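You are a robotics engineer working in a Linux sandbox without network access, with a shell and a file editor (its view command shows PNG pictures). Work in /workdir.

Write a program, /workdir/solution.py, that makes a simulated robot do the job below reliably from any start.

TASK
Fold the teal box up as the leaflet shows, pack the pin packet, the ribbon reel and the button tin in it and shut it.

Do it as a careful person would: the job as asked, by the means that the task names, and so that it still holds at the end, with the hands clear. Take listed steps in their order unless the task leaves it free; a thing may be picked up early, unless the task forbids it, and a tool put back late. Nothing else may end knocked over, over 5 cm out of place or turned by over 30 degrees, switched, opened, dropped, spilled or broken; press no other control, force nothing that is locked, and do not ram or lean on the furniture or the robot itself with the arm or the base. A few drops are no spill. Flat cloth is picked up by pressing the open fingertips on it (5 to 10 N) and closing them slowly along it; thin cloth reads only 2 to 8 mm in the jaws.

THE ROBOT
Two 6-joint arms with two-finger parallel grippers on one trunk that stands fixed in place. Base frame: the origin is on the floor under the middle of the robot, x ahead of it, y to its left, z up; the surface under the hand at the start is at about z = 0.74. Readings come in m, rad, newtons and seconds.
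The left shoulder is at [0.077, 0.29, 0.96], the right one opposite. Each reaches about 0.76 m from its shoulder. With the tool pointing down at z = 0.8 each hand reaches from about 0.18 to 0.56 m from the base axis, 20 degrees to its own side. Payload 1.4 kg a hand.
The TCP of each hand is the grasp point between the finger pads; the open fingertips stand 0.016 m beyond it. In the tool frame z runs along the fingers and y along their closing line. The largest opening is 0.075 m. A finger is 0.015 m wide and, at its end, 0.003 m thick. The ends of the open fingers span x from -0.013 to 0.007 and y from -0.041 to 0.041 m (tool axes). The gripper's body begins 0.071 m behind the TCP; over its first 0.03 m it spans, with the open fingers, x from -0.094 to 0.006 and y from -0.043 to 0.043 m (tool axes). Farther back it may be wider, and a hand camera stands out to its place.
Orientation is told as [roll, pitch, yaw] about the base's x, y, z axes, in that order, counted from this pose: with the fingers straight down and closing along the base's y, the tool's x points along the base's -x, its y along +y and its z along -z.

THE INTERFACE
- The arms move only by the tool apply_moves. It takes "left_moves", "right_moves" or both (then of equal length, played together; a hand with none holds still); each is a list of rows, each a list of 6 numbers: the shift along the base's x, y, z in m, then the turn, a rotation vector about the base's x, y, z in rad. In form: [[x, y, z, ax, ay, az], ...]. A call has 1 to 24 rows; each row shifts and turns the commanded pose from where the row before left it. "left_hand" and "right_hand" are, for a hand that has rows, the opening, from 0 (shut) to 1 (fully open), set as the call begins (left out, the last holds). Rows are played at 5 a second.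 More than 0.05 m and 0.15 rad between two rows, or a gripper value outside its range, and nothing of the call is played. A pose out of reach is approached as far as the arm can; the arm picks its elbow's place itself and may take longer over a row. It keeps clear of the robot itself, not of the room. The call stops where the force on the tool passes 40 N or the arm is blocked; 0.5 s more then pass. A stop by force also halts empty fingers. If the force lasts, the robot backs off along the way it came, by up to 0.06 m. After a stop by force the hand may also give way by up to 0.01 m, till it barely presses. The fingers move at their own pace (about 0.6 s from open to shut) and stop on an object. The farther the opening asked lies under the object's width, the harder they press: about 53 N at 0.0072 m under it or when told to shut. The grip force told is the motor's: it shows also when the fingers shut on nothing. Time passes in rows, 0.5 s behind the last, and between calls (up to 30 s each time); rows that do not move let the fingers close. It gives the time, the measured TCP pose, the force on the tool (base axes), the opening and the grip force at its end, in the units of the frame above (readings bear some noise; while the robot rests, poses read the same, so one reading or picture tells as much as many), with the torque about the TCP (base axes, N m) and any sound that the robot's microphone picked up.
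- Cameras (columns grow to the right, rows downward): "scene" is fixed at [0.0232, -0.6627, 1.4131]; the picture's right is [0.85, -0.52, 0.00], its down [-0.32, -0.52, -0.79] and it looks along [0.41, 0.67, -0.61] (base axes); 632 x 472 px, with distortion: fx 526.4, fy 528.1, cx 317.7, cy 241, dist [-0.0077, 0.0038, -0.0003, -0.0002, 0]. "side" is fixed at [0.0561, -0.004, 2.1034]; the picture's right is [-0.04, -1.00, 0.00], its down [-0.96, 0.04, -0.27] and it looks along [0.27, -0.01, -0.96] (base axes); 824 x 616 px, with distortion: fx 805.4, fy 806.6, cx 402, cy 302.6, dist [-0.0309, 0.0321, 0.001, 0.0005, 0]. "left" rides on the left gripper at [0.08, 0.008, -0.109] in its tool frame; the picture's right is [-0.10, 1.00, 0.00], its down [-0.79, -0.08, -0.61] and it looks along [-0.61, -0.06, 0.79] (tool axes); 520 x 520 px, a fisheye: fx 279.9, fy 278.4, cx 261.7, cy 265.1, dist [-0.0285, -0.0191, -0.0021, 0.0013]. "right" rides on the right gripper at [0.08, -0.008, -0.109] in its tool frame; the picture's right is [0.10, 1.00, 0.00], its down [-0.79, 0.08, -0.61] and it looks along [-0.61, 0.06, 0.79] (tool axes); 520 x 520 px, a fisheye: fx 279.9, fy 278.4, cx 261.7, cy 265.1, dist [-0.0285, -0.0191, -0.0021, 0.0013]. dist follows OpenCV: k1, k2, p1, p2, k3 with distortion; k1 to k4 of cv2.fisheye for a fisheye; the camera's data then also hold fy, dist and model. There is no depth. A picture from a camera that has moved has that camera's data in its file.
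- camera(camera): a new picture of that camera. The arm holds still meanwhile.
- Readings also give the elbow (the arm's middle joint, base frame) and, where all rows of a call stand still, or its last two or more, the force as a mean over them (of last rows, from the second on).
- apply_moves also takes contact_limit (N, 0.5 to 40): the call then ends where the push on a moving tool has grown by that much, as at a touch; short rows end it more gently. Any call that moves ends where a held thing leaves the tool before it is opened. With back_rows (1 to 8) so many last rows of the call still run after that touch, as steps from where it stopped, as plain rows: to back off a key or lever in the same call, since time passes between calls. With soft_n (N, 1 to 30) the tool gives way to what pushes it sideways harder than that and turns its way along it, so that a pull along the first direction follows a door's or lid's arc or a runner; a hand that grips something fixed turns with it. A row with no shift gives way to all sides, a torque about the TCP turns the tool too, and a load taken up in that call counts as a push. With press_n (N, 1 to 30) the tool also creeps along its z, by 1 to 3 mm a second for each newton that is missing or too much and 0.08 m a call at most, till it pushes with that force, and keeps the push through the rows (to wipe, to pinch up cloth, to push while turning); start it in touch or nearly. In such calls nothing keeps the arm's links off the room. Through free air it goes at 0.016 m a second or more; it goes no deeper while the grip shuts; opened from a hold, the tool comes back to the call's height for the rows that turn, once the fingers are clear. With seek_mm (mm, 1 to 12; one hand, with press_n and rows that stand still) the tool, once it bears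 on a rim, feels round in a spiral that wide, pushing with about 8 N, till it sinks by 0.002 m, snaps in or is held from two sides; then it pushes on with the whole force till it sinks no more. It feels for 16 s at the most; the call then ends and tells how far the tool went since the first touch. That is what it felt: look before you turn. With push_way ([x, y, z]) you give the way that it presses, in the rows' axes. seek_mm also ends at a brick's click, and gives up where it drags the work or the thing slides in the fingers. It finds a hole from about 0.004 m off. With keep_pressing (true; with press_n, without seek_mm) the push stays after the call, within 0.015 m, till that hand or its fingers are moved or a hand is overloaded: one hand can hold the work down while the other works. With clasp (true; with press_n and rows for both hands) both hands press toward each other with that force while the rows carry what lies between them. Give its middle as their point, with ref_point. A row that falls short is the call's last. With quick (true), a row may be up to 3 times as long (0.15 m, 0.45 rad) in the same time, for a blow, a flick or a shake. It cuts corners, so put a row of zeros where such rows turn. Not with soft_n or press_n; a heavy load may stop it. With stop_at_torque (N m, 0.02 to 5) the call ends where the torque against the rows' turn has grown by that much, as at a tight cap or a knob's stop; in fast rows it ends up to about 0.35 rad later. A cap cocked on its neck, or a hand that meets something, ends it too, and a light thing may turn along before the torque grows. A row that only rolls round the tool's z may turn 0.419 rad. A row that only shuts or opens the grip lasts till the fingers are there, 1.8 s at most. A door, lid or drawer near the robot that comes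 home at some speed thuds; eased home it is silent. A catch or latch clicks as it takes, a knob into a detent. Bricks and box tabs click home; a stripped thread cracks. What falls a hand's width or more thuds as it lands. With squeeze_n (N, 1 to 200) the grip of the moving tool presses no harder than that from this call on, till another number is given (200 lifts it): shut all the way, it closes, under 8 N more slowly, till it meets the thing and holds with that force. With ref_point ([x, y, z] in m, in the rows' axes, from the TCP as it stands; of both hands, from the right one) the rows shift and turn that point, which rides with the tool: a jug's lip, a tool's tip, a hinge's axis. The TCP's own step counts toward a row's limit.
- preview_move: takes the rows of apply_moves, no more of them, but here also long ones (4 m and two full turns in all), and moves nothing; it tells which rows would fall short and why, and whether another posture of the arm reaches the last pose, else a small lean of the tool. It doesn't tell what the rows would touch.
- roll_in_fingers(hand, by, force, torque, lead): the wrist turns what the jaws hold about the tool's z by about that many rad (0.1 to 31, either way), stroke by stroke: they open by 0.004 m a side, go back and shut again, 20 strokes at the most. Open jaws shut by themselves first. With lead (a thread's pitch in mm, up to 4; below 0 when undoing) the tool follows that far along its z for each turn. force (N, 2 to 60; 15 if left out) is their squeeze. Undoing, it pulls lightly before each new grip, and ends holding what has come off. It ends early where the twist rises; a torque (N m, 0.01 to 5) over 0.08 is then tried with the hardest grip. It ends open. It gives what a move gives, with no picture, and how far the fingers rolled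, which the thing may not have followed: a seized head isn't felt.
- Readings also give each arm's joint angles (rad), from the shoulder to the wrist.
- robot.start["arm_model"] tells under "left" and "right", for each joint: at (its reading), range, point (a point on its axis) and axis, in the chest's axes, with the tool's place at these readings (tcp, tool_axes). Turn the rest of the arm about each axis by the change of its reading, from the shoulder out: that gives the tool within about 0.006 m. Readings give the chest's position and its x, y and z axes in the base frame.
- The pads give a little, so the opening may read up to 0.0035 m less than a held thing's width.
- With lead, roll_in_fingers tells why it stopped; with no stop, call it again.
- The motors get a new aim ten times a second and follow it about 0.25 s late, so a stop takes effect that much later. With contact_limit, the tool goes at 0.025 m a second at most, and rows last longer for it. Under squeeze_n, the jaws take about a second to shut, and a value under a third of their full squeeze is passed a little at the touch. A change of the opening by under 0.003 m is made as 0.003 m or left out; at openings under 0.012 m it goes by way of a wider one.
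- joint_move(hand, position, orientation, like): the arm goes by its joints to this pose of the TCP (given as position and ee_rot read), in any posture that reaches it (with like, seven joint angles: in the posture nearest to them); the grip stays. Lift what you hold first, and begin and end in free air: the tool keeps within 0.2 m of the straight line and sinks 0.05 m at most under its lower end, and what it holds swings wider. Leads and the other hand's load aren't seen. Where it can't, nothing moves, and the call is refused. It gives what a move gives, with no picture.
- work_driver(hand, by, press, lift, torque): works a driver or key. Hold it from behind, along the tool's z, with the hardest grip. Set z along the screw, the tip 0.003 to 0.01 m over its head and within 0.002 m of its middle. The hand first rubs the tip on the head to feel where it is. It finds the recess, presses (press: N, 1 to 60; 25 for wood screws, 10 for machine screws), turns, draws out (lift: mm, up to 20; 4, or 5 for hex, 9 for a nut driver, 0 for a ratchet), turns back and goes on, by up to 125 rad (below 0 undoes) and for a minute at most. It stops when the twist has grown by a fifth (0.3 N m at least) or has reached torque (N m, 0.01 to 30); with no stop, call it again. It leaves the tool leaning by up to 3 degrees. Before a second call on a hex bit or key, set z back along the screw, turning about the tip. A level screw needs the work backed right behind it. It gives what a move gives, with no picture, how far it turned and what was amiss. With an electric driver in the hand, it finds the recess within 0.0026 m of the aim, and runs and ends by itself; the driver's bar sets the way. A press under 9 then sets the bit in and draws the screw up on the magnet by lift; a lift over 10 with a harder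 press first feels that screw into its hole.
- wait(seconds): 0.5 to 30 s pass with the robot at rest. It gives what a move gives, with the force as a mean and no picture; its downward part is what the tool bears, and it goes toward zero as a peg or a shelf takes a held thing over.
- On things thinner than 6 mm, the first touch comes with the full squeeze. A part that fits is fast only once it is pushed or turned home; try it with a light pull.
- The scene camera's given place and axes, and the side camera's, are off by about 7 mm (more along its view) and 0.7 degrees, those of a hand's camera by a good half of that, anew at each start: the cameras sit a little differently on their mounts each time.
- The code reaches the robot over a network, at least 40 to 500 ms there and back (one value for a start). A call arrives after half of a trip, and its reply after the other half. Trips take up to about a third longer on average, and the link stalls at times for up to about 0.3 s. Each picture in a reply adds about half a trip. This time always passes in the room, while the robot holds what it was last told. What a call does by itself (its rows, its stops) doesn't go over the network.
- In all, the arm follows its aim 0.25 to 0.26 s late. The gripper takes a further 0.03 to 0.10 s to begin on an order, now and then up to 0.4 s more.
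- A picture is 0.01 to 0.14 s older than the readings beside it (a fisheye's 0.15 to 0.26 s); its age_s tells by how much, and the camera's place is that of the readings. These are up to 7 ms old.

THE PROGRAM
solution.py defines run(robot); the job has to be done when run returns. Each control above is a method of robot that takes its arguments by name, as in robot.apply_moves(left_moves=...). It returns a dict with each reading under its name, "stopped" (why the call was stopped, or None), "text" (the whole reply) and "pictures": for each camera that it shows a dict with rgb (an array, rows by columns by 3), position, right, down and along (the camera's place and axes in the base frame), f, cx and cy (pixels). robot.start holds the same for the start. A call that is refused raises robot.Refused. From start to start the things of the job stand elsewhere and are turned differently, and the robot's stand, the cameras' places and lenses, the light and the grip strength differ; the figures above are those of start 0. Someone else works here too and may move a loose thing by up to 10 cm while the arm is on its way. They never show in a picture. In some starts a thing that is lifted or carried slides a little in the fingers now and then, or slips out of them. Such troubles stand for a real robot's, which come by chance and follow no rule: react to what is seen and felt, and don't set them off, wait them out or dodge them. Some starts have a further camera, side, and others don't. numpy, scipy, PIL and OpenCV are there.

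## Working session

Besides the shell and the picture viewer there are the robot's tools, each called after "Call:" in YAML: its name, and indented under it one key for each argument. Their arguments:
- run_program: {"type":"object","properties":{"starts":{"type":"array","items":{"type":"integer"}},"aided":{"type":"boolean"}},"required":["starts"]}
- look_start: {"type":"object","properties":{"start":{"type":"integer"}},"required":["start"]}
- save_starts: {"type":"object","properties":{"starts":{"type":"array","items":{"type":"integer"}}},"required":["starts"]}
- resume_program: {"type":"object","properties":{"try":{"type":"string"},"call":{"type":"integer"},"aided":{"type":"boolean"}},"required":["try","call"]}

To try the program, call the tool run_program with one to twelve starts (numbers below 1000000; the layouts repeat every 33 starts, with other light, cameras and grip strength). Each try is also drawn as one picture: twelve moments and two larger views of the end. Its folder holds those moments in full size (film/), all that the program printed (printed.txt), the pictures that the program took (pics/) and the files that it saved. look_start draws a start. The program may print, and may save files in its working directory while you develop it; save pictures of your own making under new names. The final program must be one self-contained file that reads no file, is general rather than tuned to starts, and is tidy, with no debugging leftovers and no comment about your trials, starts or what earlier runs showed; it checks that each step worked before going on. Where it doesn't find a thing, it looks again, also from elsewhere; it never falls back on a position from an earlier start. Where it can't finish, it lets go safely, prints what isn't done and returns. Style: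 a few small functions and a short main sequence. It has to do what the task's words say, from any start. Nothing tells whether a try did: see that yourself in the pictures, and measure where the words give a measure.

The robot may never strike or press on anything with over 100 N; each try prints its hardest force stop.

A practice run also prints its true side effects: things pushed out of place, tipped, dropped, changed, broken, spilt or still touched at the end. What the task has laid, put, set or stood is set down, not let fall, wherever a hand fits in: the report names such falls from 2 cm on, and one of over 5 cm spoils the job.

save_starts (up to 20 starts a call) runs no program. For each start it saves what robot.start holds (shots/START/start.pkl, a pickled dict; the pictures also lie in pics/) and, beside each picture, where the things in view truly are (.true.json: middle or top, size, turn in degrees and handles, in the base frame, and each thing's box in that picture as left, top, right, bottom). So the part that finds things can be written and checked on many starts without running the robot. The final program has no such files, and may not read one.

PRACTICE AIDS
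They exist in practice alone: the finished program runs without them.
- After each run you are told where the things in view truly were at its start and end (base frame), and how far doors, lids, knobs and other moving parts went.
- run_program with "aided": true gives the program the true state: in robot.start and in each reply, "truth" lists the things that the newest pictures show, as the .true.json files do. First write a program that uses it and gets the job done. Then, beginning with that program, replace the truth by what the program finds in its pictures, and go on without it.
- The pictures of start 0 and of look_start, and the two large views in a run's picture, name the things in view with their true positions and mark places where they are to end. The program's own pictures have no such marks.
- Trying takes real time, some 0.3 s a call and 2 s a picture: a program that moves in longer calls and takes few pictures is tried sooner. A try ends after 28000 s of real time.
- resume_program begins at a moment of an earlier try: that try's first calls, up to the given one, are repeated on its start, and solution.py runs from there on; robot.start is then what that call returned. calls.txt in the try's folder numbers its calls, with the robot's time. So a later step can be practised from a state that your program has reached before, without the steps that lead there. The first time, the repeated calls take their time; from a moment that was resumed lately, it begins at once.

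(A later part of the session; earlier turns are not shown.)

```bash
cd /workdir; for s in 124 129 101 115 120 99 106 111 126; do echo -n "$s: "; grep -a "raise_lid\|lift_by_wing r\|set_back_wall" runs/084_start$s/log.txt | sed -E 's/.*\] F[0-9]+ //; s/.*\] //' | grep -ao "\bB[0-9]* \|Lid-\?[0-9]*\|^" | tr '\n' ' ' | tr -s ' '; echo -n " | "; grep -a "tuck_in" runs/084_start$s/log.txt | sed -n 2p | grep -ao "tip\[[^]]*\]"; done; for s in 124; do grep -a "set_down\|put_in" runs/084_start$s/log.txt | sed -n 5,9p | cut -c1-200; done
```

```text
124: Lid-3 Lid6 B22 B22 B91 Lid16 B45 Lid5 Lid2 Lid64  | tip[  4. -15.  69.]
129: Lid-8 Lid6 B24 B24 B91 Lid18 B45 Lid6 B91 Lid19  | tip[  2. -53.  43.]
101: Lid-8 Lid2 B24 B24 B91 Lid17 B45 Lid5 B91 Lid20  | tip[  1. -52.  45.]
115: Lid-7 Lid4 B23 B23 B91 Lid17 B45 Lid6 B91 Lid19  | tip[  1. -53.  44.]
120: B54 Lid-9 Lid5 B23 B23 B91 Lid17 B45 Lid6 B91 Lid20  | tip[  2. -52.  44.]
99: Lid-6 Lid5 B23 B23 B91 Lid17 B45 Lid5 B91 Lid18  | tip[  2. -52.  44.]
106: Lid-3 Lid6 B22 B22 B91 Lid17 B45 Lid4 B91 Lid18 B51 Lid53 B64 Lid64  | tip[  1. -51.  50.]
111: Lid-5 Lid6 B22 B22 B91 Lid17 B45 Lid5 B91 Lid18  | tip[  3. -52.  43.]
126: Lid-4 Lid4 B22 B22 B91 Lid19 B45 B44 B91 Lid19  | tip[  2. -52.  56.]
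  m479 set_down r tip[-319. -109.  142.] off[-3.  1.  3.] g75 f[-1.  0. -1.] [ 397. -177. -179.] F89 Rim82 In97 LS90 LF90 LB90 LW90 RF90
  m493 put_in r tip[-321. -118.   64.] off[-0.  1. -7.] g41 f[ 1. -0. -1.] [ 397. -177. -179.] F89 Rim82 In97 LS90 LF90 LB90 LW90 RF90
  m503 set_down r tip[39. 23.  6.] off[ 3. -2.  0.] g41 f[0. 2. 8.] [ 397. -176. -179.] F89 Rim82 In97 B8 LS90 LF90 LB90 RS89 RF90 RB75 RW95
  m504 set_down r tip[39. 22.  7.] off[ 3. -2.  1.] g49 f[-0.  0. -0.] [ 391. -176. -179.] F89 Rim82 In97 B8 LS90 LF90 LB90 RS89 RF90 RB75
  m505 set_down r tip[28. 22. 87.] off[-11.  -1.   5.] g49 f[ 0. -0. -1.] [ 391. -176. -179.] F89 Rim82 In97 B14 LS90 LF90 LB90 RS89 RF90 RB75 RW94
```

```bash
cd /workdir; wc -l src/*.py; cat src/a_base.py src/b_arm.py
```

```text
   94 src/a_base.py
  291 src/b_arm.py
   78 src/c_cam.py
   96 src/d_box.py
  212 src/e_see.py
   60 src/f_goods.py
  194 src/g_job.py
  494 src/h_fold.py
  300 src/i_lid.py
   30 src/j_main.py
 1849 total
import re
from itertools import product, takewhile

import cv2
import numpy as np
from scipy.linalg import block_diag
from scipy.ndimage import map_coordinates
from scipy.optimize import least_squares
from scipy.spatial.transform import Rotation

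# Lengths are in mm, hinge angles in degrees, joint angles in rad, poses are 4 x 4 matrices.
HANDS = ("left", "right")
TABLE, TABLE_FAR = 740.0, 780.0
X, Y, Z = np.eye(3)
DOWN = np.diag([-1.0, 1.0, -1.0])


class Trouble(Exception):
    """A step that could not be done."""


# ---------------------------------------------------------------- geometry

def turn(vector):
    return cv2.Rodrigues(np.asarray(vector, float))[0]


def turn_of(rotation):
    return Rotation.from_matrix(rotation).as_rotvec()


def spin(axis, degrees):
    return turn(np.asarray(axis, float) * np.radians(degrees))


def pose(position=(0, 0, 0), rotation=np.eye(3)):
    out = np.eye(4)
    out[:3, :3], out[:3, 3] = rotation, position
    return out


def about(point, rotation):
    return pose(point - rotation @ point, rotation)


def inverse(frame):
    return pose(-frame[:3, :3].T @ frame[:3, 3], frame[:3, :3].T)


def carry(frame, points):
    return np.asarray(points, float) @ frame[:3, :3].T + frame[:3, 3]


def unit(vector):
    return np.asarray(vector, float) / np.maximum(np.linalg.norm(vector, axis=-1, keepdims=True), 1e-9)


def between(a, b, share):
    return pose(a[:3, 3] + share * (b[:3, 3] - a[:3, 3]),
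                turn(share * turn_of(b[:3, :3] @ a[:3, :3].T)) @ a[:3, :3])


def step_between(a, b):
    return np.r_[b[:3, 3] - a[:3, 3], turn_of(b[:3, :3] @ a[:3, :3].T)]


def nudged(frame, step):
    return pose(frame[:3, 3] + step[:3], turn(step[3:]) @ frame[:3, :3])


def distance(a, b):
    """How far apart two poses are, in mm; a turn counts as it moves a point 150 mm out."""
    step = step_between(a, b)
    return max(np.linalg.norm(step[:3]), 150 * np.linalg.norm(step[3:]))


def raised(tool, height):
    return pose(height * Z) @ tool


def drawn_back(tool, length):
    return tool @ pose(-length * Z)


def sin(degrees):
    return np.sin(np.radians(degrees))


def cos(degrees):
    return np.cos(np.radians(degrees))


def heading(vector):
    return np.degrees(np.arctan2(vector[1], vector[0]))

# ---------------------------------------------------------------- arms

LIMITS = np.array([[-2.5, -1.536, 0.035, -1.536, -1.536, -2.059], [2.5, 2.059, 3.054, 1.536, 1.536, 2.059]])
AXES = np.array([Z, Y, Y, Y, X, Z])
LINKS = np.array([(20, 0, 0), (0, 0, 264), (-60, 0, 245), (0, 0, 74), (0, 0, 0), (44, 0, 166.3)])
STIFFNESS = 1000 * np.array([80.0, 80, 80, 10, 10, 10])   # N mm / rad
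FRICTION = np.array([7.0, 21, 16, 15, 16, 15]) / 1000     # rad that a joint trails its command
OPEN = 75.0
TIP = np.array([0, 0, 16.0])
# Balls (x, y, z, radius) round a hand, in its tool frame.
HAND_BALLS = np.array([(x, y, -78, 27) for x in (-18, -70) for y in (-38, 0, 38)] + [
    (-44, 0, -125, 40), (-44, 0, -170, 42), (35, 0, -118, 22), (80, 0, -118, 28), (-24, 0, -40, 30), (-8, 0, -12, 15)])
FINGER_BALLS = np.array([(x, y, z, radius) for y in (-40, 40) for x, z, radius in ((-3, 7, 9), (-7, -12, 14), (-16, -38, 19))])


def pushing(tool, force, at=TIP, torque=(0, 0, 0)):
    """A stop of a route where the tool's point at pushes with a force."""
    return tool, np.r_[force, np.cross(tool[:3, :3] @ at, force) + torque]


def split(stop):
    return stop if isinstance(stop, tuple) else (stop, np.zeros(6))


def clearance(these, those):
    return (np.linalg.norm(these[:, None, :3] - those[:, :3], axis=-1) - these[:, 3:] - those[:, 3]).min()


def hand_at(point, along, closing, at=TIP):
    """The tool pose that has its point at there, with the fingers along one way and closing along another."""
    z = unit(along)
    y = unit(closing - z * (z @ closing))
    rotation = np.c_[np.cross(y, z), y, z]
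    return pose(point - rotation @ at, rotation)


class Arm:
    """Kinematics of one arm, with what is known of its friction and of its reading's error."""

    def __init__(self, name, start):
        self.name = name
        self.base = 1000 * np.array(start["chest position"]) + (60, 300 if name == "left" else -300, 0)
        self.error, self.mount, self.holds = np.zeros(6), None, False
        self.cargo = np.zeros((0, 3))       # the lower corners of a held thing, in the tool frame
        self.read(start)
        self.begin_at(self.joints)

    def begin_at(self, joints):
        self.aim, self.sent, self.command = joints.copy(), joints.copy(), self.forward(joints)
        self.way, self.load, self.trail = np.zeros(6), np.zeros(6), np.array([FRICTION, -FRICTION])
        self.adrift = False

    def read(self, reply):
        rotation = Rotation.from_euler("xyz", reply[self.name + "_ee_rot"]).as_matrix() @ DOWN
        self.joints = self.solve(pose(1000 * np.array(reply[self.name + "_position"]), rotation))[0]
        self.gap = 1000 * reply[self.name + "_finger_gap"]
        self.force = np.array(reply[self.name + "_wrist_force"])

    def chain(self, joints):
        """The point and the axis of each joint, and the tool's pose."""
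        points, axes, rotation = [self.base], [], np.eye(3)
        for axis, link, angle in zip(AXES, LINKS, joints):
            axes.append(rotation @ axis)
            rotation = rotation @ turn(axis * angle)
            points.append(points[-1] + rotation @ link)
        return np.array(points[:-1]), np.array(axes), pose(points[-1], rotation)

    def forward(self, joints):
        return self.chain(joints)[2]

    def solve(self, tool):
        """Joint angles for a tool pose, and how far (rad) they keep from their limits."""
        x, y, z = carry(tool, -LINKS[5]) - self.base
        swivel = np.arctan2(y, x)
        wrist = turn(-swivel * Z) @ tool[:3, :3]
        pitch = np.arctan2(wrist[0, 2], wrist[2, 2]) % (2 * np.pi)
        out, up = np.hypot(x, y) - LINKS[0, 0] - LINKS[3, 2] * np.sin(pitch), z - LINKS[3, 2] * np.cos(pitch)
        upper, fore = np.linalg.norm(LINKS[1:3], axis=1)
        stretch = (out ** 2 + up ** 2 - upper ** 2 - fore ** 2) / (2 * upper * fore)
        bend = np.arccos(np.clip(stretch, -1, 1))
        shoulder = np.arctan2(out, up) - np.arctan2(fore * np.sin(bend), upper + fore * np.cos(bend))
        elbow = bend - np.arctan2(LINKS[2, 0], LINKS[2, 2])
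        joints = np.array([swivel, shoulder, elbow, pitch - shoulder - elbow,
                           -np.arcsin(np.clip(wrist[1, 2], -1, 1)), np.arctan2(wrist[1, 0], wrist[1, 1])])
        return joints, min((joints - LIMITS[0]).min(), (LIMITS[1] - joints).min(), 2 * (0.98 - stretch))

    def in_reach(self, tool):
        """A pose in free air, drawn in toward the arm's base if it lies too far out."""
        toward = unit((self.base - tool[:3, 3]) * (X + Y))
        return next((near for length in range(0, 100, 8) if self.solve(near := pose(length * toward) @ tool)[1] > 0), tool)

    def balls(self, joints, hand=HAND_BALLS):
        points, _, tool = self.chain(joints)
        return np.r_[np.c_[carry(tool, hand[:, :3]), hand[:, 3]], np.c_[np.linspace(points[2], points[3], 6), [42] * 6]]

    def lowest(self, tool):
        """The height of the open fingertips, or of what they hold."""
        return carry(tool, np.r_[TIP + np.outer((-0.5, 0.5), OPEN * Y), self.cargo])[:, 2].min()

    def off_stand(self, balls):
        """How far some balls keep from the robot's stand."""
        x, y, z = (balls[:, :3] - self.base).T
        stand = np.linalg.norm(np.maximum([x - 115, np.abs(balls[:, 1]) - 435, z + 48], 0), axis=0)
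        column = np.hypot(np.hypot(x, y), np.maximum(z - 80, 0)) - 65
        return (np.minimum(stand, column) - balls[:, 3]).min() - 8

    def kept_off(self, tool):
        """A pose in free air, pushed ahead if it lies too near the stand."""
        aheads = (pose(length * X) @ tool for length in range(0, 70, 7))
        return next((ahead for ahead in aheads if self.off_stand(self.balls(self.solve(ahead)[0])) > 0), tool)

    def room(self, stops, obstacles):
        """How far (rad, or their like) a route keeps from the joints' ends, the robot's stand and some balls."""
        least = np.inf
        for stop in stops:
            joints, room = self.solve(split(stop)[0])
            balls = self.balls(joints)
            least = min(least, room, self.off_stand(balls) / 150, clearance(balls, obstacles) / 150)
        return least

    def where(self):
        return self.forward(self.joints + self.error)

    def goal(self):
        return self.forward(self.aim + self.error)

    def bending(self, tool, load):
        """How far the joints give under a load, and the share of it that the robot lets the command lead by."""
        points, axes, _ = self.chain(self.solve(tool)[0])
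        levers = np.cross(axes, tool[:3, 3] - points)
        bend = (levers @ load[:3] + axes @ load[3:]) / STIFFNESS
        return bend, 1 / max(1, np.linalg.norm(bend @ axes) / 0.29, np.linalg.norm(bend @ levers) / 112)

    def missing_force(self):
        """The force at the fingertips that would bring them from where they are to their goal."""
        points, axes, tool = self.chain(self.joints + self.error)
        levers = np.cross(axes, carry(tool, TIP) - points)
        return np.linalg.solve(levers.T @ (levers / STIFFNESS[:, None]), carry(self.goal(), TIP) - carry(tool, TIP))

    def row(self, target, load):
        """The row that brings the tool to a true pose, where it exerts load (force, torque about the TCP)."""
        aim = self.solve(target)[0] - self.error
        self.way = np.clip(self.way + (aim - self.aim) / 0.001, -1, 1)
        self.aim, self.load = aim, load
        lead = np.where(self.way > 0, self.trail[0], self.trail[1]) * np.abs(self.way)
        bend, share = self.bending(target, load)
        self.sent = np.clip(aim + lead + share * bend, LIMITS[0] + 0.01, LIMITS[1] - 0.01)
        command = self.forward(self.sent)
        step, self.command = step_between(self.command, command), command
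        return step * [0.001, 0.001, 0.001, 1, 1, 1]

    def learn_friction(self, before):
        moved = self.joints - before
        for side, ran in enumerate([(moved > 0.004) & (self.way > 0.99), (moved < -0.004) & (self.way < -0.99)]):
            change = np.clip(self.sent - self.joints - self.trail[side], -0.008, 0.008)
            self.trail[side] += 0.4 * change * ran

    def line(self, stops, speed=15.0):
        """Rows along straight lines through stops, each a pose or a (pose, load); speed is in mm a row."""
        here, load, path = self.goal(), self.load, []
        for stop in stops:
            target, push = split(stop)
            count = 1 + int(max(distance(here, target), 3 * np.linalg.norm((push - load)[:3])) / speed)
            path += [(between(here, target, k / count), load + (push - load) * k / count)
                     for k in range(1, count + 1)]
            here, load = target, push
        return path

    def swing(self, start, target):
        """Poses through free air that turn each joint evenly, keep off the stand and never sink under the lower end."""
        first, last = self.solve(start)[0], self.solve(target)[0]
        floor = min(self.lowest(start), self.lowest(target))
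        count = 2 + int(max(np.abs(last - first).max() / 0.13, np.linalg.norm((target - start)[:3, 3]) / 40))
        tools = [self.kept_off(self.forward(joints)) for joints in np.linspace(first, last, count)[1:-1]] + [target]
        highs = [raised(tool, max(0, floor - self.lowest(tool))) for tool in tools]
        return [high if self.solve(high)[1] > 0 else tool for tool, high in zip(tools, highs)]

    def flight(self, target, over, obstacles):
        """Poses from over the hand to over a target, with the fingertips so high at least, and clear of some balls."""
        def room(tool):
            return clearance(self.balls(self.solve(tool)[0], np.r_[HAND_BALLS, FINGER_BALLS]), obstacles)

        options = []
        for height in TABLE + over + np.arange(0, 190, 25):
            start, end = (self.in_reach(raised(tool, max(0, height - self.lowest(tool)))) for tool in (self.goal(), target))
            tools = [start] + self.swing(start, end)
            if not options or min(self.solve(tool)[1] for tool in tools) > 0:
                options.append((min(10, *map(room, tools)), tools))
        return max(options, key=lambda option: option[0])[1]


class Rig:
    """Both arms and their cameras."""

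    def __init__(self, robot):
        self.robot, self.reply, self.clicks = robot, robot.start, 0
        self.arms = {name: Arm(name, robot.start) for name in HANDS}

    def take_in(self, reply):
        self.reply, self.clicks = reply, self.clicks + ("click" in reply["text"])
        for arm in self.arms.values():
            arm.read(reply)

    def play(self, hand, path, gap=None, rest=0, free=False, slips=3, **options):
        """Run a list of (pose, load), one a row; free tells that the hand touches nothing on the way.

        Card that slides between the fingers stops a call; unless the hand is to hold it, the move goes on.
        """
        arm, rows = self.arms[hand], []
        if min(arm.solve(tool)[1] for tool, _ in path) < -0.03:
            raise Trouble(f"a pose is out of the {hand} hand's reach")
        for tool, load in path:
            step = arm.row(tool, load)
            parts = 1 + int(max(np.linalg.norm(step[:3]) / 0.048, np.linalg.norm(step[3:]) / 0.145))
            rows += [(step / parts).tolist()] * parts
        rows += [[0.0] * 6] * rest
        if gap is not None:
            options[hand + "_hand"], arm.holds = float(np.clip(gap / OPEN, 0, 1)), False
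        before = arm.joints
        for first in range(0, len(rows), 24):
            self.take_in(self.robot.apply_moves(**{hand + "_moves": rows[first:first + 24]}, **options))
            short = re.findall(r"short by ([\d.]+) m", self.reply["text"])
            arm.adrift |= bool(short)
            if why := self.reply["stopped"] or any(float(length) > 0.004 for length in short) and "out of reach":
                self.take_stop(hand)
                if arm.holds or not slips or "left the tool" not in why:
                    raise Trouble(f"a move was cut short: {why}")
                left = path[np.argmin([distance(arm.where(), tool) for tool, _ in path]):]
                return self.play(hand, arm.line(left[:1], 8) + left[1:], gap, rest, slips=slips - 1, **options)
        if free:
            arm.learn_friction(before)

    def take_stop(self, hand):
        """A stop ends the push of both hands; one that was holding the box down does so again."""
        arm, other = self.arms[hand], self.arms[HANDS[hand == "left"]]
        arm.begin_at(arm.joints)
        arm.adrift, load = True, other.load
        if self.reply["stopped"]:
            other.begin_at(other.joints)
            other.adrift = True
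            if load.any():
                self.move(other.name, (other.goal(), load), rest=1)

    def move(self, hand, *stops, speed=15.0, **options):
        self.play(hand, self.arms[hand].line(stops, speed), **options)

    def insist(self, hand, way, most=9.0):
        """Go through (stop, gap) against a load that is not well known: what one falls short by is added at the next."""
        arm, extra = self.arms[hand], np.zeros(3)
        for stop, gap in way:
            tool, load = split(stop)
            self.move(hand, (tool, load + pushing(tool, extra)[1]), gap=gap, speed=8, rest=1)
            extra += 0.5 * arm.missing_force()
            extra *= most / max(most, np.linalg.norm(extra))

    def grip(self, hand, gap, squeeze=200, rest=0):
        """Work the fingers where the hand is, and tell how far they stay apart."""
        arm = self.arms[hand]
        self.play(hand, [(arm.goal(), arm.load)], gap, rest, squeeze_n=squeeze)
        arm.holds = gap == 0
        return arm.gap

    def wait(self, seconds):
        self.take_in(self.robot.wait(seconds=seconds))

    def settle(self, hand, within=2.0):
        """Creep in free air till the readings agree with the goal."""
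        arm = self.arms[hand]
        target = arm.goal()
        if arm.adrift:
            self.realign(hand)
        for _ in range(3):
            if distance(arm.where(), target) < within:
                return
            short, arm.aim = arm.sent - arm.joints, arm.joints.copy()
            for side, stuck in enumerate([short > arm.trail[0], short < arm.trail[1]]):
                arm.trail[side] += np.clip(short - arm.trail[side], -0.008, 0.008) * stuck
            self.move(hand, target, speed=6, rest=1, free=True)

    def realign(self, hand):
        """After a stop the robot's command is not known exactly: set it anew."""
        arm = self.arms[hand]
        tool = arm.forward(arm.aim)
        angles = Rotation.from_matrix(tool[:3, :3] @ DOWN).as_euler("xyz")
        try:
            reply = self.robot.joint_move(hand=hand, position=(tool[:3, 3] / 1000).tolist(), orientation=angles.tolist())
        except self.robot.Refused:
            return
        self.take_in(reply)
        arm.begin_at(arm.aim)
```

```bash
cd /workdir; cat src/g_job.py src/h_fold.py
```

```text
# ---------------------------------------------------------------- keeping track

BIAS = np.array([0.012, 0.012, 0.012, 0.05, 0.05, 0.05])         # rad that a joint's reading may be off throughout
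PLAY = np.array([0.003, 0.005, 0.005, 0.012, 0.012, 0.012])      # and what a posture may add to that
# Places to look from: the fingertips' x, y and height, and the hand's lean and twist.
LOOKOUTS = {"left": [(300, 220, 240, 15, 0), (340, 90, 240, 22, 35), (570, 40, 190, 35, 0), (580, 240, 190, 35, 0),
                     (260, 330, 240, 10, -35), (400, 180, 240, 35, 0)],
            "right": [(290, -200, 240, 15, 0), (330, -360, 240, 15, 50), (300, -60, 240, 15, -35), (400, -260, 240, 35, 0),
                      (570, -90, 190, 35, 0)]}
PARKS = {"left": pose([250, 420, 960], DOWN), "right": pose([250, -420, 960], DOWN)}


def leaning(point, toward, lean, at=TIP, twist=0.0):
    """A hand that leans toward a side with its camera under it, and is then twisted about the vertical."""
    toward = unit(toward * (X + Y))
    tool = hand_at(point, -sin(lean) * toward - cos(lean) * Z, np.cross(toward, Z), at)
    return about(np.asarray(point, float), spin(Z, twist)) @ tool


class Job(Rig):
    """The rig with what it has seen: the box, the goods and the errors of its own readings."""

    def __init__(self, robot):
        super().__init__(robot)
        self.box, self.unsure, self.tray = Box((420, -150, -90)), (), None
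        self.loose, self.boxed = {}, {}      # where the goods were seen, and where in the box
        self.bias, self.doubt = np.zeros(12), np.diag(np.r_[BIAS, BIAS, 30, 30, 10] ** 2)
        self.station = None      # where the box is to be worked on, and the spot by which it is held down there
        self.cramped = False     # whether a hand has found no room since the box was last put there
        self.seen_from, self.picture, self.mount_miss = None, None, dict.fromkeys(HANDS, np.inf)

    @property
    def goods(self):
        return {**self.loose, **{name: self.box.frame() @ place for name, place in self.boxed.items()}}

    def found(self, name, place):
        self.loose[name], self.boxed[name] = place, inverse(self.box.frame()) @ place
        if not self.box.holds(place[:3, 3]):
            del self.boxed[name]

    def take_in(self, reply):
        super().take_in(reply)
        self.seen_from = None

    def shoot(self, hand):
        """Take a picture; while the fingers are open it also tells how the camera is mounted."""
        arm, self.picture = self.arms[hand], View(self.robot.camera(camera=hand)["pictures"][hand])
        if self.mount_miss[hand] > 0.3 and arm.gap > OPEN - 1:
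            mount, miss = find_mount(self.picture, hand)
            if miss < self.mount_miss[hand]:
                arm.mount, self.mount_miss[hand] = mount, miss
        return self.picture

    def look(self, hand, reach=120, turns=40):
        """Look at the box with a hand's camera and tell whether it was made out."""
        arm, view = self.arms[hand], self.shoot(hand)
        own = np.arange(6) + 6 * HANDS.index(hand)
        bias, spread = self.bias[own], np.sqrt(np.diag(self.doubt)[own] + PLAY ** 2)

        def camera_at(error):
            return arm.forward(arm.joints + error) @ arm.mount

        score, *sight = see_box(self.box, view, camera_at, bias, spread, self.unsure)
        if score < 0.75:
            box = search_box(self.box, view, camera_at(bias), reach, np.arange(-turns, turns + 1, 4))
            box = search_box(box, view, camera_at(bias), 30, np.arange(-6, 7, 2))
            better, *other = see_box(box, view, camera_at, bias, spread, self.unsure)
            if better > max(score + 0.1, 0.55):
                score, sight, self.box = better, other, box
        self.score = score
        if score < 0.5:
            return False
        arm.error = self.absorb(own, *sight)
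        self.unsure, self.seen_from = (), hand
        return True

    def absorb(self, own, angles, angle_spreads, stiffness, pull):
        """Weigh a sight against what was known, for a box that lay still, shifted a little or was moved."""
        mean = np.r_[self.bias, self.box.place, np.zeros(6), angles]
        unit_rows = np.eye(len(mean))
        to_state = np.r_[unit_rows[own] + unit_rows[15:21], unit_rows[12:15], unit_rows[21:]]
        stiffness, pull = to_state.T @ stiffness @ to_state, to_state.T @ (pull - stiffness @ to_state @ mean)
        trials = []
        for shift in (1, 7, 40):
            prior = block_diag(self.doubt + np.diag(np.r_[[0] * 12, shift, shift, shift / 2.5] ** 2),
                               np.diag(np.r_[PLAY, angle_spreads] ** 2))
            gain = unit_rows + stiffness @ prior
            doubt = prior @ np.linalg.inv(gain)
            trials.append((pull @ doubt @ pull - np.linalg.slogdet(gain)[1], doubt))
        doubt = max(trials, key=lambda trial: trial[0])[1]
        mean = mean + doubt @ pull
        self.bias, self.doubt, self.box = mean[:12], doubt[:15, :15], box_of(to_state @ mean)
        self.box.place[2] = (self.box.place[2] + 290) % 360 - 290
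        return (to_state @ mean)[:6]

    def travel(self, hand, target, over=65, **options):
        """Go through free air to a pose, with the fingertips at least so high over the table on the way."""
        arm = self.arms[hand]
        target = arm.in_reach(target)
        if distance(arm.goal(), target) > 35:
            skin = skin_points(self.box)
            skin[:, 3] = 0.09 * (skin[:, 2] - TABLE)
            start, *tools = arm.flight(target, over, skin)
            if distance(arm.goal(), start) > 8:
                self.move(hand, start, speed=25)
            if arm.adrift:
                self.realign(hand)
            self.play(hand, [split(tool) for tool in tools], rest=1, free=True, **options)
        if distance(arm.goal(), target) > 0.1:
            self.move(hand, target, rest=1, free=True, **options)
        self.settle(hand)

    def lookout(self, hand, index):
        x, y, height, lean, twist = LOOKOUTS[hand][index]
        point = np.array([x, y, TABLE + height])
        self.travel(hand, leaning(point, self.arms[hand].base - point, lean, twist=twist), gap=OPEN, squeeze_n=200)

    def find_box(self, hand):
        """Look for the box from high up, from one place after another."""
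        for index in range(len(LOOKOUTS[hand])):
            self.lookout(hand, index)
            if self.look(hand, reach=240, turns=180):
                return
        raise Trouble("the box is not to be seen")

    def see(self, hand):
        if not self.look(hand):
            self.find_box(hand)

    def hover(self, hand, target, **options):
        """Go to a pose over the box and look; if the box is not where it was, the step has to be planned anew."""
        before = self.box.frame()
        if self.seen_from != hand or distance(self.arms[hand].goal(), target) > 30:
            self.travel(hand, target, **options)
            self.see(hand)
        if distance(before, self.box.frame()) > 25 or distance(self.arms[hand].goal(), target) > 45:
            raise Trouble("the box has moved")

    def room(self, hand, stops):
        other = self.arms[HANDS[hand == "left"]]
        return self.arms[hand].room(stops, other.balls(other.joints + other.error) + [0, 0, 0, 12])

    def choose(self, hand, options, route):
        """The first of some options whose route has ample room, else the one with the most."""
        arm = self.arms[hand]

        def merit(index):
            stops = route(*options[index])
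            twist = abs(arm.solve(split(stops[0])[0])[0][5] - arm.joints[5])
            return min(self.room(hand, stops), 0.2) - 0.1 * index / len(options) - 0.02 * twist

        best = options[max(range(len(options)), key=merit)]
        if self.room(hand, route(*best)) < -0.02:
            self.cramped = True
            raise Trouble(f"the {hand} hand has no room for a step")
        return best

    def let_go(self, hand):
        """Stop pushing, open the fingers and draw the hand away; over the box's floor it goes straight up."""
        arm = self.arms[hand]
        here = arm.where()
        away = raised(here, 25) if hand == "left" or self.boxed and arm.lowest(here) < TABLE + 40 else drawn_back(here, 25)
        for stop in (here, away, raised(away, 45)):
            try:
                self.move(hand, arm.in_reach(stop), gap=OPEN, squeeze_n=200, speed=25)
            except Trouble:
                continue

    def park(self, hand):
        arm = self.arms[hand]
        if arm.load.any():
            self.let_go(hand)
        if distance(arm.goal(), PARKS[hand]) > 30:
            self.travel(hand, PARKS[hand], gap=OPEN)

    def repeat(self, step, done, tries, hand="right"):
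        """Do a step till it is seen to be done, and tell whether it is."""
        for _ in range(tries):
            if done():
                return True
            try:
                step()
            except Trouble as trouble:
                self.note(trouble)
                if self.seen_from != hand:
                    self.let_go(hand)
            if self.seen_from != hand:
                self.see(hand)
        return done()

    def note(self, trouble):
        print("trying again:", trouble)


# ---------------------------------------------------------------- moving and holding the box

# The box's places for the two halves of the job, each with the spot by which the left hand holds it down.
FOLDING, PACKING = ((380, -350, -17), (10, 276, 3)), ((400, -165, -180), (0, -10, 3))
TURNING = np.array([435.0, -295.0, 0])      # where its middle is while it is turned round


def survey(job):
    """Find the box and the goods, and learn the arms' errors on the way."""
    job.lookout("left", 0)
    job.find_box("right")
    job.lookout("right", 1)
    job.look("right")
    job.park("right")
    find_goods(job)
    job.park("left")


def find_goods(job):
    arm, scores = job.arms["left"], dict.fromkeys(SIZES, 0.6)
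    for index in range(len(LOOKOUTS["left"])):
        job.lookout("left", index)
        job.look("left")
        for name in SIZES:
            score, place = see_thing(name, job.picture, arm.where() @ arm.mount, np.array([470, 100, TABLE + 16]), 300)
            if score > scores[name]:
                scores[name] = score
                job.found(name, place)
        if index and len(job.goods) == len(SIZES):
            job.tray = np.array([place[:2, 3] for place in job.goods.values()])
            return
    raise Trouble("not all the goods are to be seen")


def clear_of_tray(job, place):
    """A place for the box, swung round the right arm's base till it keeps off the tray."""
    base = job.arms["right"].base
    for angle in range(0, -16, -1):
        box = job.box.moved(np.r_[carry(about(base, spin(Z, angle)), np.r_[place[:2], 0])[:2], place[2] + angle])
        if np.linalg.norm(outline_points(box)[:, None, :2] - job.tray, axis=-1).min() > 110:
            break
    return box


def way_to(box, goal):
    """Boxes along the way to a goal; a wide turn is made where there is room for it."""
    ends = [np.r_[carry(end.frame(), MIDDLE)[:2], end.place[2]] for end in (box, goal)]
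    if abs(ends[1][2] - ends[0][2]) > 30:
        spot = np.array([TURNING[0], min(TURNING[1], ends[1][1])])
        ends[1:1] = [np.r_[spot, ends[0][2] + share * (ends[1][2] - ends[0][2])] for share in (0.15, 0.8)]
    marks = [mark for a, b in zip(ends, ends[1:])
             for mark in np.linspace(a, b, 2 + int(np.abs((b - a) / [20, 20, 7]).max()))[1:]]
    return [box] + [centred(box, mark, mark[2]) for mark in marks]


def wall_grip(box, name, along, flip, lean):
    """The hand that pinches a wall from above, leaning along it."""
    if name == "front":
        return box.frame() @ hand_at(np.array([along, -73.2, 22]), spin(Y, lean) @ -Z, Y * flip)
    wall = box.bent({name: np.clip(box.angles[name], 80, 96)}).panels()[name]
    return wall @ hand_at(np.array([along, 22, 0]), spin(Z, lean) @ -Y, Z * flip)


def dragging_way(job, boxes, grip):
    """The hand's poses at some boxes, as far as it can follow them."""
    tools = (wall_grip(box, *grip) for box in boxes)
    return list(takewhile(lambda tool: job.room("right", [tool, raised(tool, 50)]) > 0.04, tools))


def dragging_grip(job, box, goal):
    """The grip that brings a box farthest toward a goal, and the share of the way that it does."""
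    boxes, best = way_to(box, goal), (None, 0)
    walls = [name for name in ("front", *SIDES) if box.angles[name] > (38 if name in SIDES else 80)]
    for lean, along, name, flip in product((0, -20, 20), (0, -25, 25), walls, (1, -1)):
        share = (len(dragging_way(job, boxes, (name, along, flip, lean))) - 1) / (len(boxes) - 1)
        if share > best[1]:
            best = (name, along, flip, lean), share
        if share == 1:
            break
    return best


def drag(job, goal):
    """Take the box by a wall and bring it as far toward a goal as that grip allows."""
    grip, share = dragging_grip(job, job.box, goal)
    if not share:
        raise Trouble("the box is out of reach")
    job.hover("right", raised(wall_grip(job.box, *grip), 50), gap=OPEN)
    boxes = way_to(job.box, goal)
    tools = dragging_way(job, boxes, grip) or [wall_grip(job.box, *grip)]
    job.move("right", tools[0], gap=45, speed=12)
    if not 1 < job.grip("right", 0) < 14:
        raise Trouble("the wall is not between the fingers")
    job.move("right", *[raised(tool, 3) for tool in tools], tools[-1], speed=25, rest=1)
    job.box = boxes[len(tools) - 1]
    job.grip("right", 45)
    job.move("right", raised(tools[-1], 55), gap=OPEN, rest=1, free=True)


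def bring(job, place):
    goal = clear_of_tray(job, place)
    if distance(job.box.frame(), goal.frame()) > 18:
        job.park("left")
    if not job.repeat(lambda: drag(job, goal), lambda: distance(job.box.frame(), goal.frame()) < 18, 6):
        raise Trouble("the box could not be brought into reach")


def hold_down(job, spot):
    """Press the left hand's two fingertips on a spot, given in the box's frame, and leave them there."""
    arm, corner = job.arms["left"], np.array([6, 0, 16.0])
    goods = np.array([np.r_[thing[:3, 3] - 25 * Z, 45] for thing in job.goods.values()])

    def tool(lean, twist):
        point = carry(job.box.frame(), spot)
        return leaning(point, arm.base - point, lean, corner, twist)

    def step():
        square = (heading(job.box.frame()[:3, 1]) - heading(arm.base - carry(job.box.frame(), spot)) + 90) % 180 - 90
        options = [(lean, np.clip(square, -most, most)) for lean in (45, 41, 37) for most in (50, 40, 30, 20, 10, 0)]
        option = job.choose("left", [option for option in options if arm.room([tool(*option)], goods) > 0] or options,
                            lambda *option: [tool(*option), raised(tool(*option), 65)])
        job.hover("left", raised(tool(*option), 65), gap=OPEN)
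        force = 11.5 * arm.bending(*pushing(tool(*option), -13 * Z, corner))[1]
< truncated lines 320-388 >
...er pad keeps its hold on the rising edge."""
    above_tip, way = max(0, width * sin(angle) - 1), []
    for now in np.arange(angle, limit):
        edge = np.array([inside + width * cos(now) + 1.35 * sin(now), width * sin(now) - 1.35 * cos(now) - 1.35])
        roll = heading(edge) - np.degrees(np.arcsin(min(1, above_tip / np.linalg.norm(edge))))
        if roll > ROLL or now > 86 + roll:
            break
        row = np.array([now, roll, np.sqrt(max(edge @ edge - above_tip ** 2, 1))])
        if len(way) > 1 and np.abs((row - way[-2])[1:] / [4, 2.2]).max() < 1:
            way.pop()
        way.append(row)
    return way


def clamp_options(name):
    if name in ROLLED:
        return [(-16 * flip, flip) for flip in (1, -1)]
    middle = {"left wing": 10, "right wing": -10}.get(name, 0)
    return [(middle + shift, flip) for shift in ((0, -20, 20, -40, 40) if name in SIDES else (0, -15, 15))
            for flip in (1, -1)]


def level(job, clamp):
    """Stand both fingertips down and take from the readings what the arm's error is there."""
    arm, line = job.arms["right"], clamp.line
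    for _ in range(3):
        job.move("right", clamp.at(OPEN, -2, down=16, outer=8), speed=12, rest=1)
        tool = inverse(line) @ arm.where()
        tip, skew = carry(tool, TIP), -2.06 - np.degrees(np.arcsin(tool[2, 1] * clamp.flip))
        if abs(skew) > 8 or abs(tip[2]) > 9:
            raise Trouble("the fingertips have not come down as they should")
        arm.error = arm.solve(line @ pose(-tip[2] * Z) @ about(tip, spin(X, skew)) @ tool)[0] - arm.joints
        if abs(skew) < 1.5 and abs(tip[2]) < 3:
            return


def catch_edge(job, clamp):
    """Close the fingers till the outer one has come to rest against the edge of a low panel."""
    arm = job.arms["right"]
    job.move("right", clamp.at(OPEN, -2, down=19, outer=2.5, inward=2), speed=12)
    clamp.follow(arm)
    for attempt in range(5):
        gap = arm.gap
        job.move("right", clamp.at(gap - 3, -2, down=27 if attempt else 19, outer=2.5, inward=6 if attempt else 3),
                 gap=30, squeeze_n=17 if attempt else 11, speed=14)
        if abs(clamp.follow(arm) + arm.gap - gap) < 2 and attempt:
            break
    if arm.gap < clamp.edge + 8:
        raise Trouble("the outer finger has missed the edge")


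def close_in(job, clamp):
    """Stand astride a crease and close the fingers as far as the panel lets them."""
    low = clamp.angle < 25 and clamp.name != "front"
    if low or clamp.name == "rim":
        level(job, clamp)
    if low:
        catch_edge(job, clamp)
    else:
        job.move("right", clamp.at(OPEN, -2, down=21, outer=2.5, inward=2), speed=12)
        job.move("right", clamp.at(60, -2, down=24, inward=4), gap=clamp.floor(), squeeze_n=14, speed=6, rest=3)
        clamp.follow(job.arms["right"])


def roll_up(job, clamp, way, floor, squeeze=17):
    """Go through rows of (roll, gap, lifting force) while the fingers close to floor, and tell the last roll."""
    job.play("right", [clamp.at(gap, roll, down=27, outer=-lift, inward=5) for roll, gap, lift in way],
             floor, rest=1, squeeze_n=squeeze)
    return way[-1][0]


def lift_edge(job, clamp, peak, hold):
    """Roll the hand so that the panel rises, and tell the angle that it reaches and the hand's roll."""
    arm = job.arms["right"]
    if clamp.angle < 25 or arm.gap > 58:
        way = lifting_way(clamp.width, arm.gap - clamp.edge, clamp.angle, peak)
        rows = [(roll, gap, 6 * cos(now) * min(1, (now - clamp.angle) / 25)) for now, roll, gap in way]
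        reached, roll = way[-1][0], roll_up(job, clamp, rows, way[-1][2] - 3)
    else:
        roll = ROLL if peak > 90 else 5
        reached = 90 + roll_up(job, clamp, np.linspace((0, arm.gap, 0), (roll, arm.gap, -3), 8), clamp.inside * cos(roll) - 1)
    if peak > 90 + ROLL and clamp.angle > 25 and clamp.inside > 41 and arm.gap < clamp.inside + 8:
        press_over(job, clamp, peak, hold)
        reached = peak
    rest = max(clamp.angle, 0.66 * reached - 12)
    return {"inner": 1.1 * rest} if clamp.name == "rim" else {clamp.name: rest}, roll


def erect_rim(job, clamp):
    """Press the outer finger flat on the inner wall and lift it by its root, so that the crease below it gives."""
    arm, shut = job.arms["right"], clamp.inside + 8
    roll_up(job, clamp, np.linspace((0, arm.gap, 0), (0, shut, 2), 5), shut - 5)
    clamp.follow(arm)
    roll_up(job, clamp, np.linspace((2, arm.gap, 6), (7, arm.gap, 14), 4), shut - 12, 30)
    roll_up(job, clamp, np.linspace((7, arm.gap, 14), (14, shut - 6, 14), 5), shut - 12, 30)
    roll_up(job, clamp, np.linspace((14, arm.gap, 12), (ROLL, shut - 12, 0), 7), shut - 16, 20)
    job.wait(4)
    return {"rim": 42, "inner": 38}, ROLL


def crease_rim(job, clamp):
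    return lift_edge(job, clamp, 170, 0) if clamp.angle < 25 else erect_rim(job, clamp)


def lift_front(job, clamp):
    """Bring the front wall up by the curl at its top."""
    arm, front = job.arms["right"], job.box.angles["front"]
    roll = np.interp(front, [0, 30], [ROLL, 18])
    floor = (clamp.inside + 10) * cos(roll) + 47 * sin(roll)
    roll_up(job, clamp, np.linspace((0, arm.gap, 0), (roll, floor, 2), 8), floor - 2)
    job.wait(2)
    return {"front": front + 12}, roll


def press_over(job, clamp, peak, hold):
    """With the outer fingertip, press a panel that is past upright further over, and keep it there a while."""
    lever = clamp.inside * sin(ROLL) + 1
    tips = [np.array([clamp.inside + lever * cos(now) + 1.35 * sin(now), lever * sin(now) - 1.35 * cos(now) - 1.35])
            for now in np.linspace(90 + ROLL, peak, 4)]
    job.move("right", *[clamp.at(np.linalg.norm(tip), heading(tip), down=26, outer=outer, inward=7)
                        for tip, outer in zip(tips, (3, 7, 9, 9))],
             gap=np.linalg.norm(tips[-1]), squeeze_n=14, speed=8, rest=2)
    job.wait(hold)
    clamp.follow(job.arms["right"])
    job.move("right", clamp.at(job.arms["right"].gap, ROLL, down=14), speed=25)


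def stroke(job, name, bend, *how):
    """Stand astride a crease, bend its panel on as far as one grip takes it, and let go."""
    steady(job)
    arm = job.arms["right"]
    option = job.choose("right", clamp_options(name), lambda *option: Clamp(job.box, name, *option).route())
    job.hover("right", Clamp(job.box, name, *option).route()[0][0], gap=OPEN)
    clamp = Clamp(job.box, name, *option)
    job.unsure = ROLLED if name in ROLLED else [name]
    aside = pose(max(0, clamp.inside + clamp.edge - 59) * clamp.line[:3, 1])
    job.move("right", aside @ clamp.at(OPEN, -2, 55)[0], aside @ clamp.at(OPEN, -2, 12)[0], clamp.at(OPEN, -2, 12),
             speed=20, gap=OPEN, rest=1, free=True)
    job.settle("right", 3.5)
    job.move("right", clamp.at(OPEN, -2, -1), speed=7)
    close_in(job, clamp)
    expected, roll = bend(job, clamp, *how)
    job.box = job.box.bent(expected)
    clamp.follow(arm)
    job.move("right", clamp.at(0.7 * arm.gap + 0.3 * OPEN, 0.9 * roll, down=12), clamp.at(OPEN, 0.6 * roll, down=10),
             clamp.at(OPEN, 5, down=6), clamp.at(OPEN, 5), gap=OPEN, squeeze_n=200, speed=25)
    job.move("right", clamp.at(OPEN, -2, 60), speed=20, rest=1, free=True)


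def crease_up(job, name, enough, peak=154, hold=12):
    """Crease a panel, stroke by stroke, till it stands by itself at enough degrees."""
    job.repeat(lambda: stroke(job, name, lift_edge, peak, hold), lambda: job.box.angles[name] >= enough, 7)
    if job.box.angles[name] < enough - 10:
        raise Trouble(f"the {name} does not stay folded")


def fold_sides(job):
    """Raise one side where the blank lies, take the blank by it to the right hand, and raise the other."""
    def ease(name):
        routes = [Clamp(job.box, name, *option).route() for option in clamp_options(name)]
        lift = max(10 * min(job.room("right", route), 0.05) + job.arms["right"].bending(*route[-1])[1] for route in routes)
        return lift + min(0.6, 3 * dragging_grip(job, job.box.bent({name: 60}), clear_of_tray(job, FOLDING[0]))[1])

    first, second = sorted(SIDES, key=ease, reverse=True)
    crease_up(job, first, 50)
    job.station = FOLDING
    crease_up(job, second, 81)
    crease_up(job, first, 81)


# ---------------------------------------------------------------- ears and front wall

def ear_grip(box, name, angle, flip, lean, twist=0.0):
    """The hand that pinches an ear from above, leaning toward its root, and twists it inward with twist (N mm)."""
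    ear = box.bent({PANELS[name][0]: 89, name: angle}).panels()[name]
    down = -np.sign(ear[2, 0]) * X
    tool = ear @ hand_at(3 * down + 42 * Y, cos(lean) * down + sin(lean) * Y, Z * flip)
    return pushing(tool, np.zeros(3), torque=twist * ear[:3, 0])


def bend_ear(job, name):
    def arc(first, last, grip, twist=0.0):
        return [ear_grip(job.box, name, angle, *grip, twist) for angle in np.linspace(first, last, 9)]

    steady(job)
    start = max(job.box.angles[name], 14)
    top, *grip = job.choose("right", [(top, flip, lean) for top in (155, 150, 145, 135) for lean in (0, -12, 12)
                                      for flip in (1, -1)], lambda top, *grip: arc(start, top, grip))
    job.hover("right", raised(ear_grip(job.box, name, start, *grip)[0], 55), gap=OPEN)
    tool, job.unsure = ear_grip(job.box, name, start, *grip)[0], [name]
    job.move("right", raised(tool, 40), tool, speed=12)
    if not 1 < job.grip("right", 0) < 5:
        raise Trouble("the ear is not between the fingers")
    job.move("right", *arc(start, top, grip, 230), speed=25, rest=1)
    job.wait(12 if "front" in name else 5)
    job.move("right", *arc(top, 0.59 * top, grip, 20), speed=25)
    job.box = job.box.bent({name: 0.58 * top})
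    job.grip("right", 25)
    job.move("right", raised(job.arms["right"].goal(), 35))
    job.move("right", raised(job.arms["right"].goal(), 22), gap=OPEN, rest=1, free=True)


def fold_ears(job):
    for name, enough in (("right back ear", 76), ("left back ear", 76), ("right front ear", 84), ("left front ear", 84)):
        if not job.repeat(lambda: bend_ear(job, name), lambda: job.box.angles[name] >= enough, 3):
            if job.box.angles[name] < enough - 10:
                raise Trouble(f"the {name} does not stay folded")


def astride(box, flip, tip, lean, gap, inward=0.0, down=0.0):
    """A hand astride the front wall, with its outer fingertip at (y, z) of the box and leaning out to the front."""
    rotation, frame, outer = spin(X, lean), box.frame(), TIP - flip * gap / 2 * Y
    tool = frame @ hand_at(np.r_[0.0, tip], rotation @ -Z, rotation @ Y * flip, outer)
    return pushing(tool, inward * frame[:3, 1] - down * Z), gap


def curl_of(box):
    return box.angles["rim"] + box.angles["inner"]


def rolling_way(box, flip):
    """The outer finger pushes the front wall upright; the inner one goes round the inner wall and folds it down."""
    def point(name, local, **angles):
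        return carry(Box(np.zeros(3), box.angles).bent(angles).panels()[name], local)[1:] - (0, TABLE)

    def push(front, force, off=0.0):
        y, z = min(point("inner", (0, 0, -2), front=front), point("front", (0, 43, -CARD / 2), front=front), key=lambda p: p[0])
        return astride(box, flip, (y - off, np.clip(z - 11, 12, 36)), 0, OPEN, force, min(force, 2.5))

    def fold(curl, height, inward, down):
        rim = np.interp(curl, [first, 180], [box.angles["rim"], 80])
        tip = np.array([-75.5, height])
        span = point("inner", (0, 28, -CARD / 2), front=92, rim=rim, inner=curl - rim) - tip
        return astride(box, flip, tip, heading(span), np.linalg.norm(span), inward, down)

    front, first = box.angles["front"], min(curl_of(box), 140)
    way = [push(front, 0, off=8)]
    way += [push(front + share * (92 - front), 1.5 + 1.5 * share) for share in (0.3, 0.6, 0.85, 1)]
    way += [astride(box, flip, (-75.5, 36), lean, gap, 4, 2.5) for lean, gap in ((45, OPEN), (48, 62), (46, 50))]
    return way + [fold(*row) for row in [(first, 36, 2.5, 2.5), (100, 36, 1.5, 4), (115, 32, 1.5, 5.5), (130, 27, 2, 6), (150, 23, 2.5, 6)]
                  if row[0] >= first]


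def roll_front(job):
    """Roll the front wall over the ears, pinch both walls, and wipe the inner one down till its tabs click home."""
    def at(height, gap, inward=0.0, down=0.0, inner=-68.5):
        return astride(job.box, flip, (inner - gap, height), 0, gap, inward, down)[0]

    steady(job)
    flip, = job.choose("right", [(1,), (-1,)], lambda flip: [stop for stop, _ in rolling_way(job.box, flip)])
    job.hover("right", raised(rolling_way(job.box, flip)[0][0][0], 70), gap=OPEN, over=85)
    ((start, _), _), *way = rolling_way(job.box, flip)
    job.unsure, clicks = ROLLED, job.clicks
    job.move("right", raised(start, 65), raised(start, 30), squeeze_n=25, rest=1, free=True)
    job.settle("right")
    job.move("right", start, speed=10)
    job.box = job.box.bent({"front": 50, "rim": 38, "inner": 55})
    job.insist("right", way)
    job.move("right", at(19, 10, 3, 5), gap=0, squeeze_n=50, speed=4, rest=3)
    if job.clicks == clicks and job.arms["right"].gap < 15:
        job.move("right", at(19, 10, -10, 5), speed=12)
        job.move("right", at(19, 19, -11, 5), gap=19, rest=1)
        if job.clicks == clicks:
            job.move("right", at(17, 19, -11, 14), speed=8, rest=1)
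    if job.arms["right"].gap < 22:
        job.box = job.box.bent(LOCKED)
    job.move("right", at(20, 30, inner=-58), gap=30, squeeze_n=200, speed=25)
    job.move("right", at(22, OPEN, inner=-28), gap=OPEN)
    job.move("right", at(95, OPEN, inner=-28), rest=1, free=True)


def press_home(job, force):
    """Press on the top of the rolled wall, over its tabs."""
    def tool(flip):
        return job.box.frame() @ hand_at(np.array([0, -71, 47.0]), -Z, X * flip)

    steady(job)
    flip, = job.choose("right", [(1,), (-1,)], lambda flip: [tool(flip), raised(tool(flip), 45)])
    job.hover("right", raised(tool(flip), 45), gap=OPEN)
    job.move("right", raised(tool(flip), 10), rest=1, free=True)
    job.settle("right")
    job.move("right", tool(flip), pushing(tool(flip), -force * Z), speed=9, rest=3)
    job.move("right", tool(flip), raised(tool(flip), 45), rest=1)


def fold_front(job):
    """Crease the inner wall, the wall's top and the front wall till a finger can push it, and roll it in."""
    def step():
        if job.box.angles["front"] < 8 and curl_of(job.box) < 68:
            stroke(job, "rim", crease_rim)
        elif job.box.angles["front"] < 31:
            stroke(job, "front", lift_front)
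        else:
            roll_front(job)

    if not job.repeat(step, lambda: job.box.angles["front"] > 80, 14):
        raise Trouble("the front wall does not stay rolled in")
    for force in (18, 26, 30):
        job.repeat(lambda: press_home(job, force), lambda: job.clicks, 1)
    if job.box.angles["front"] < 80:
        raise Trouble("the front wall's tabs do not catch")
```

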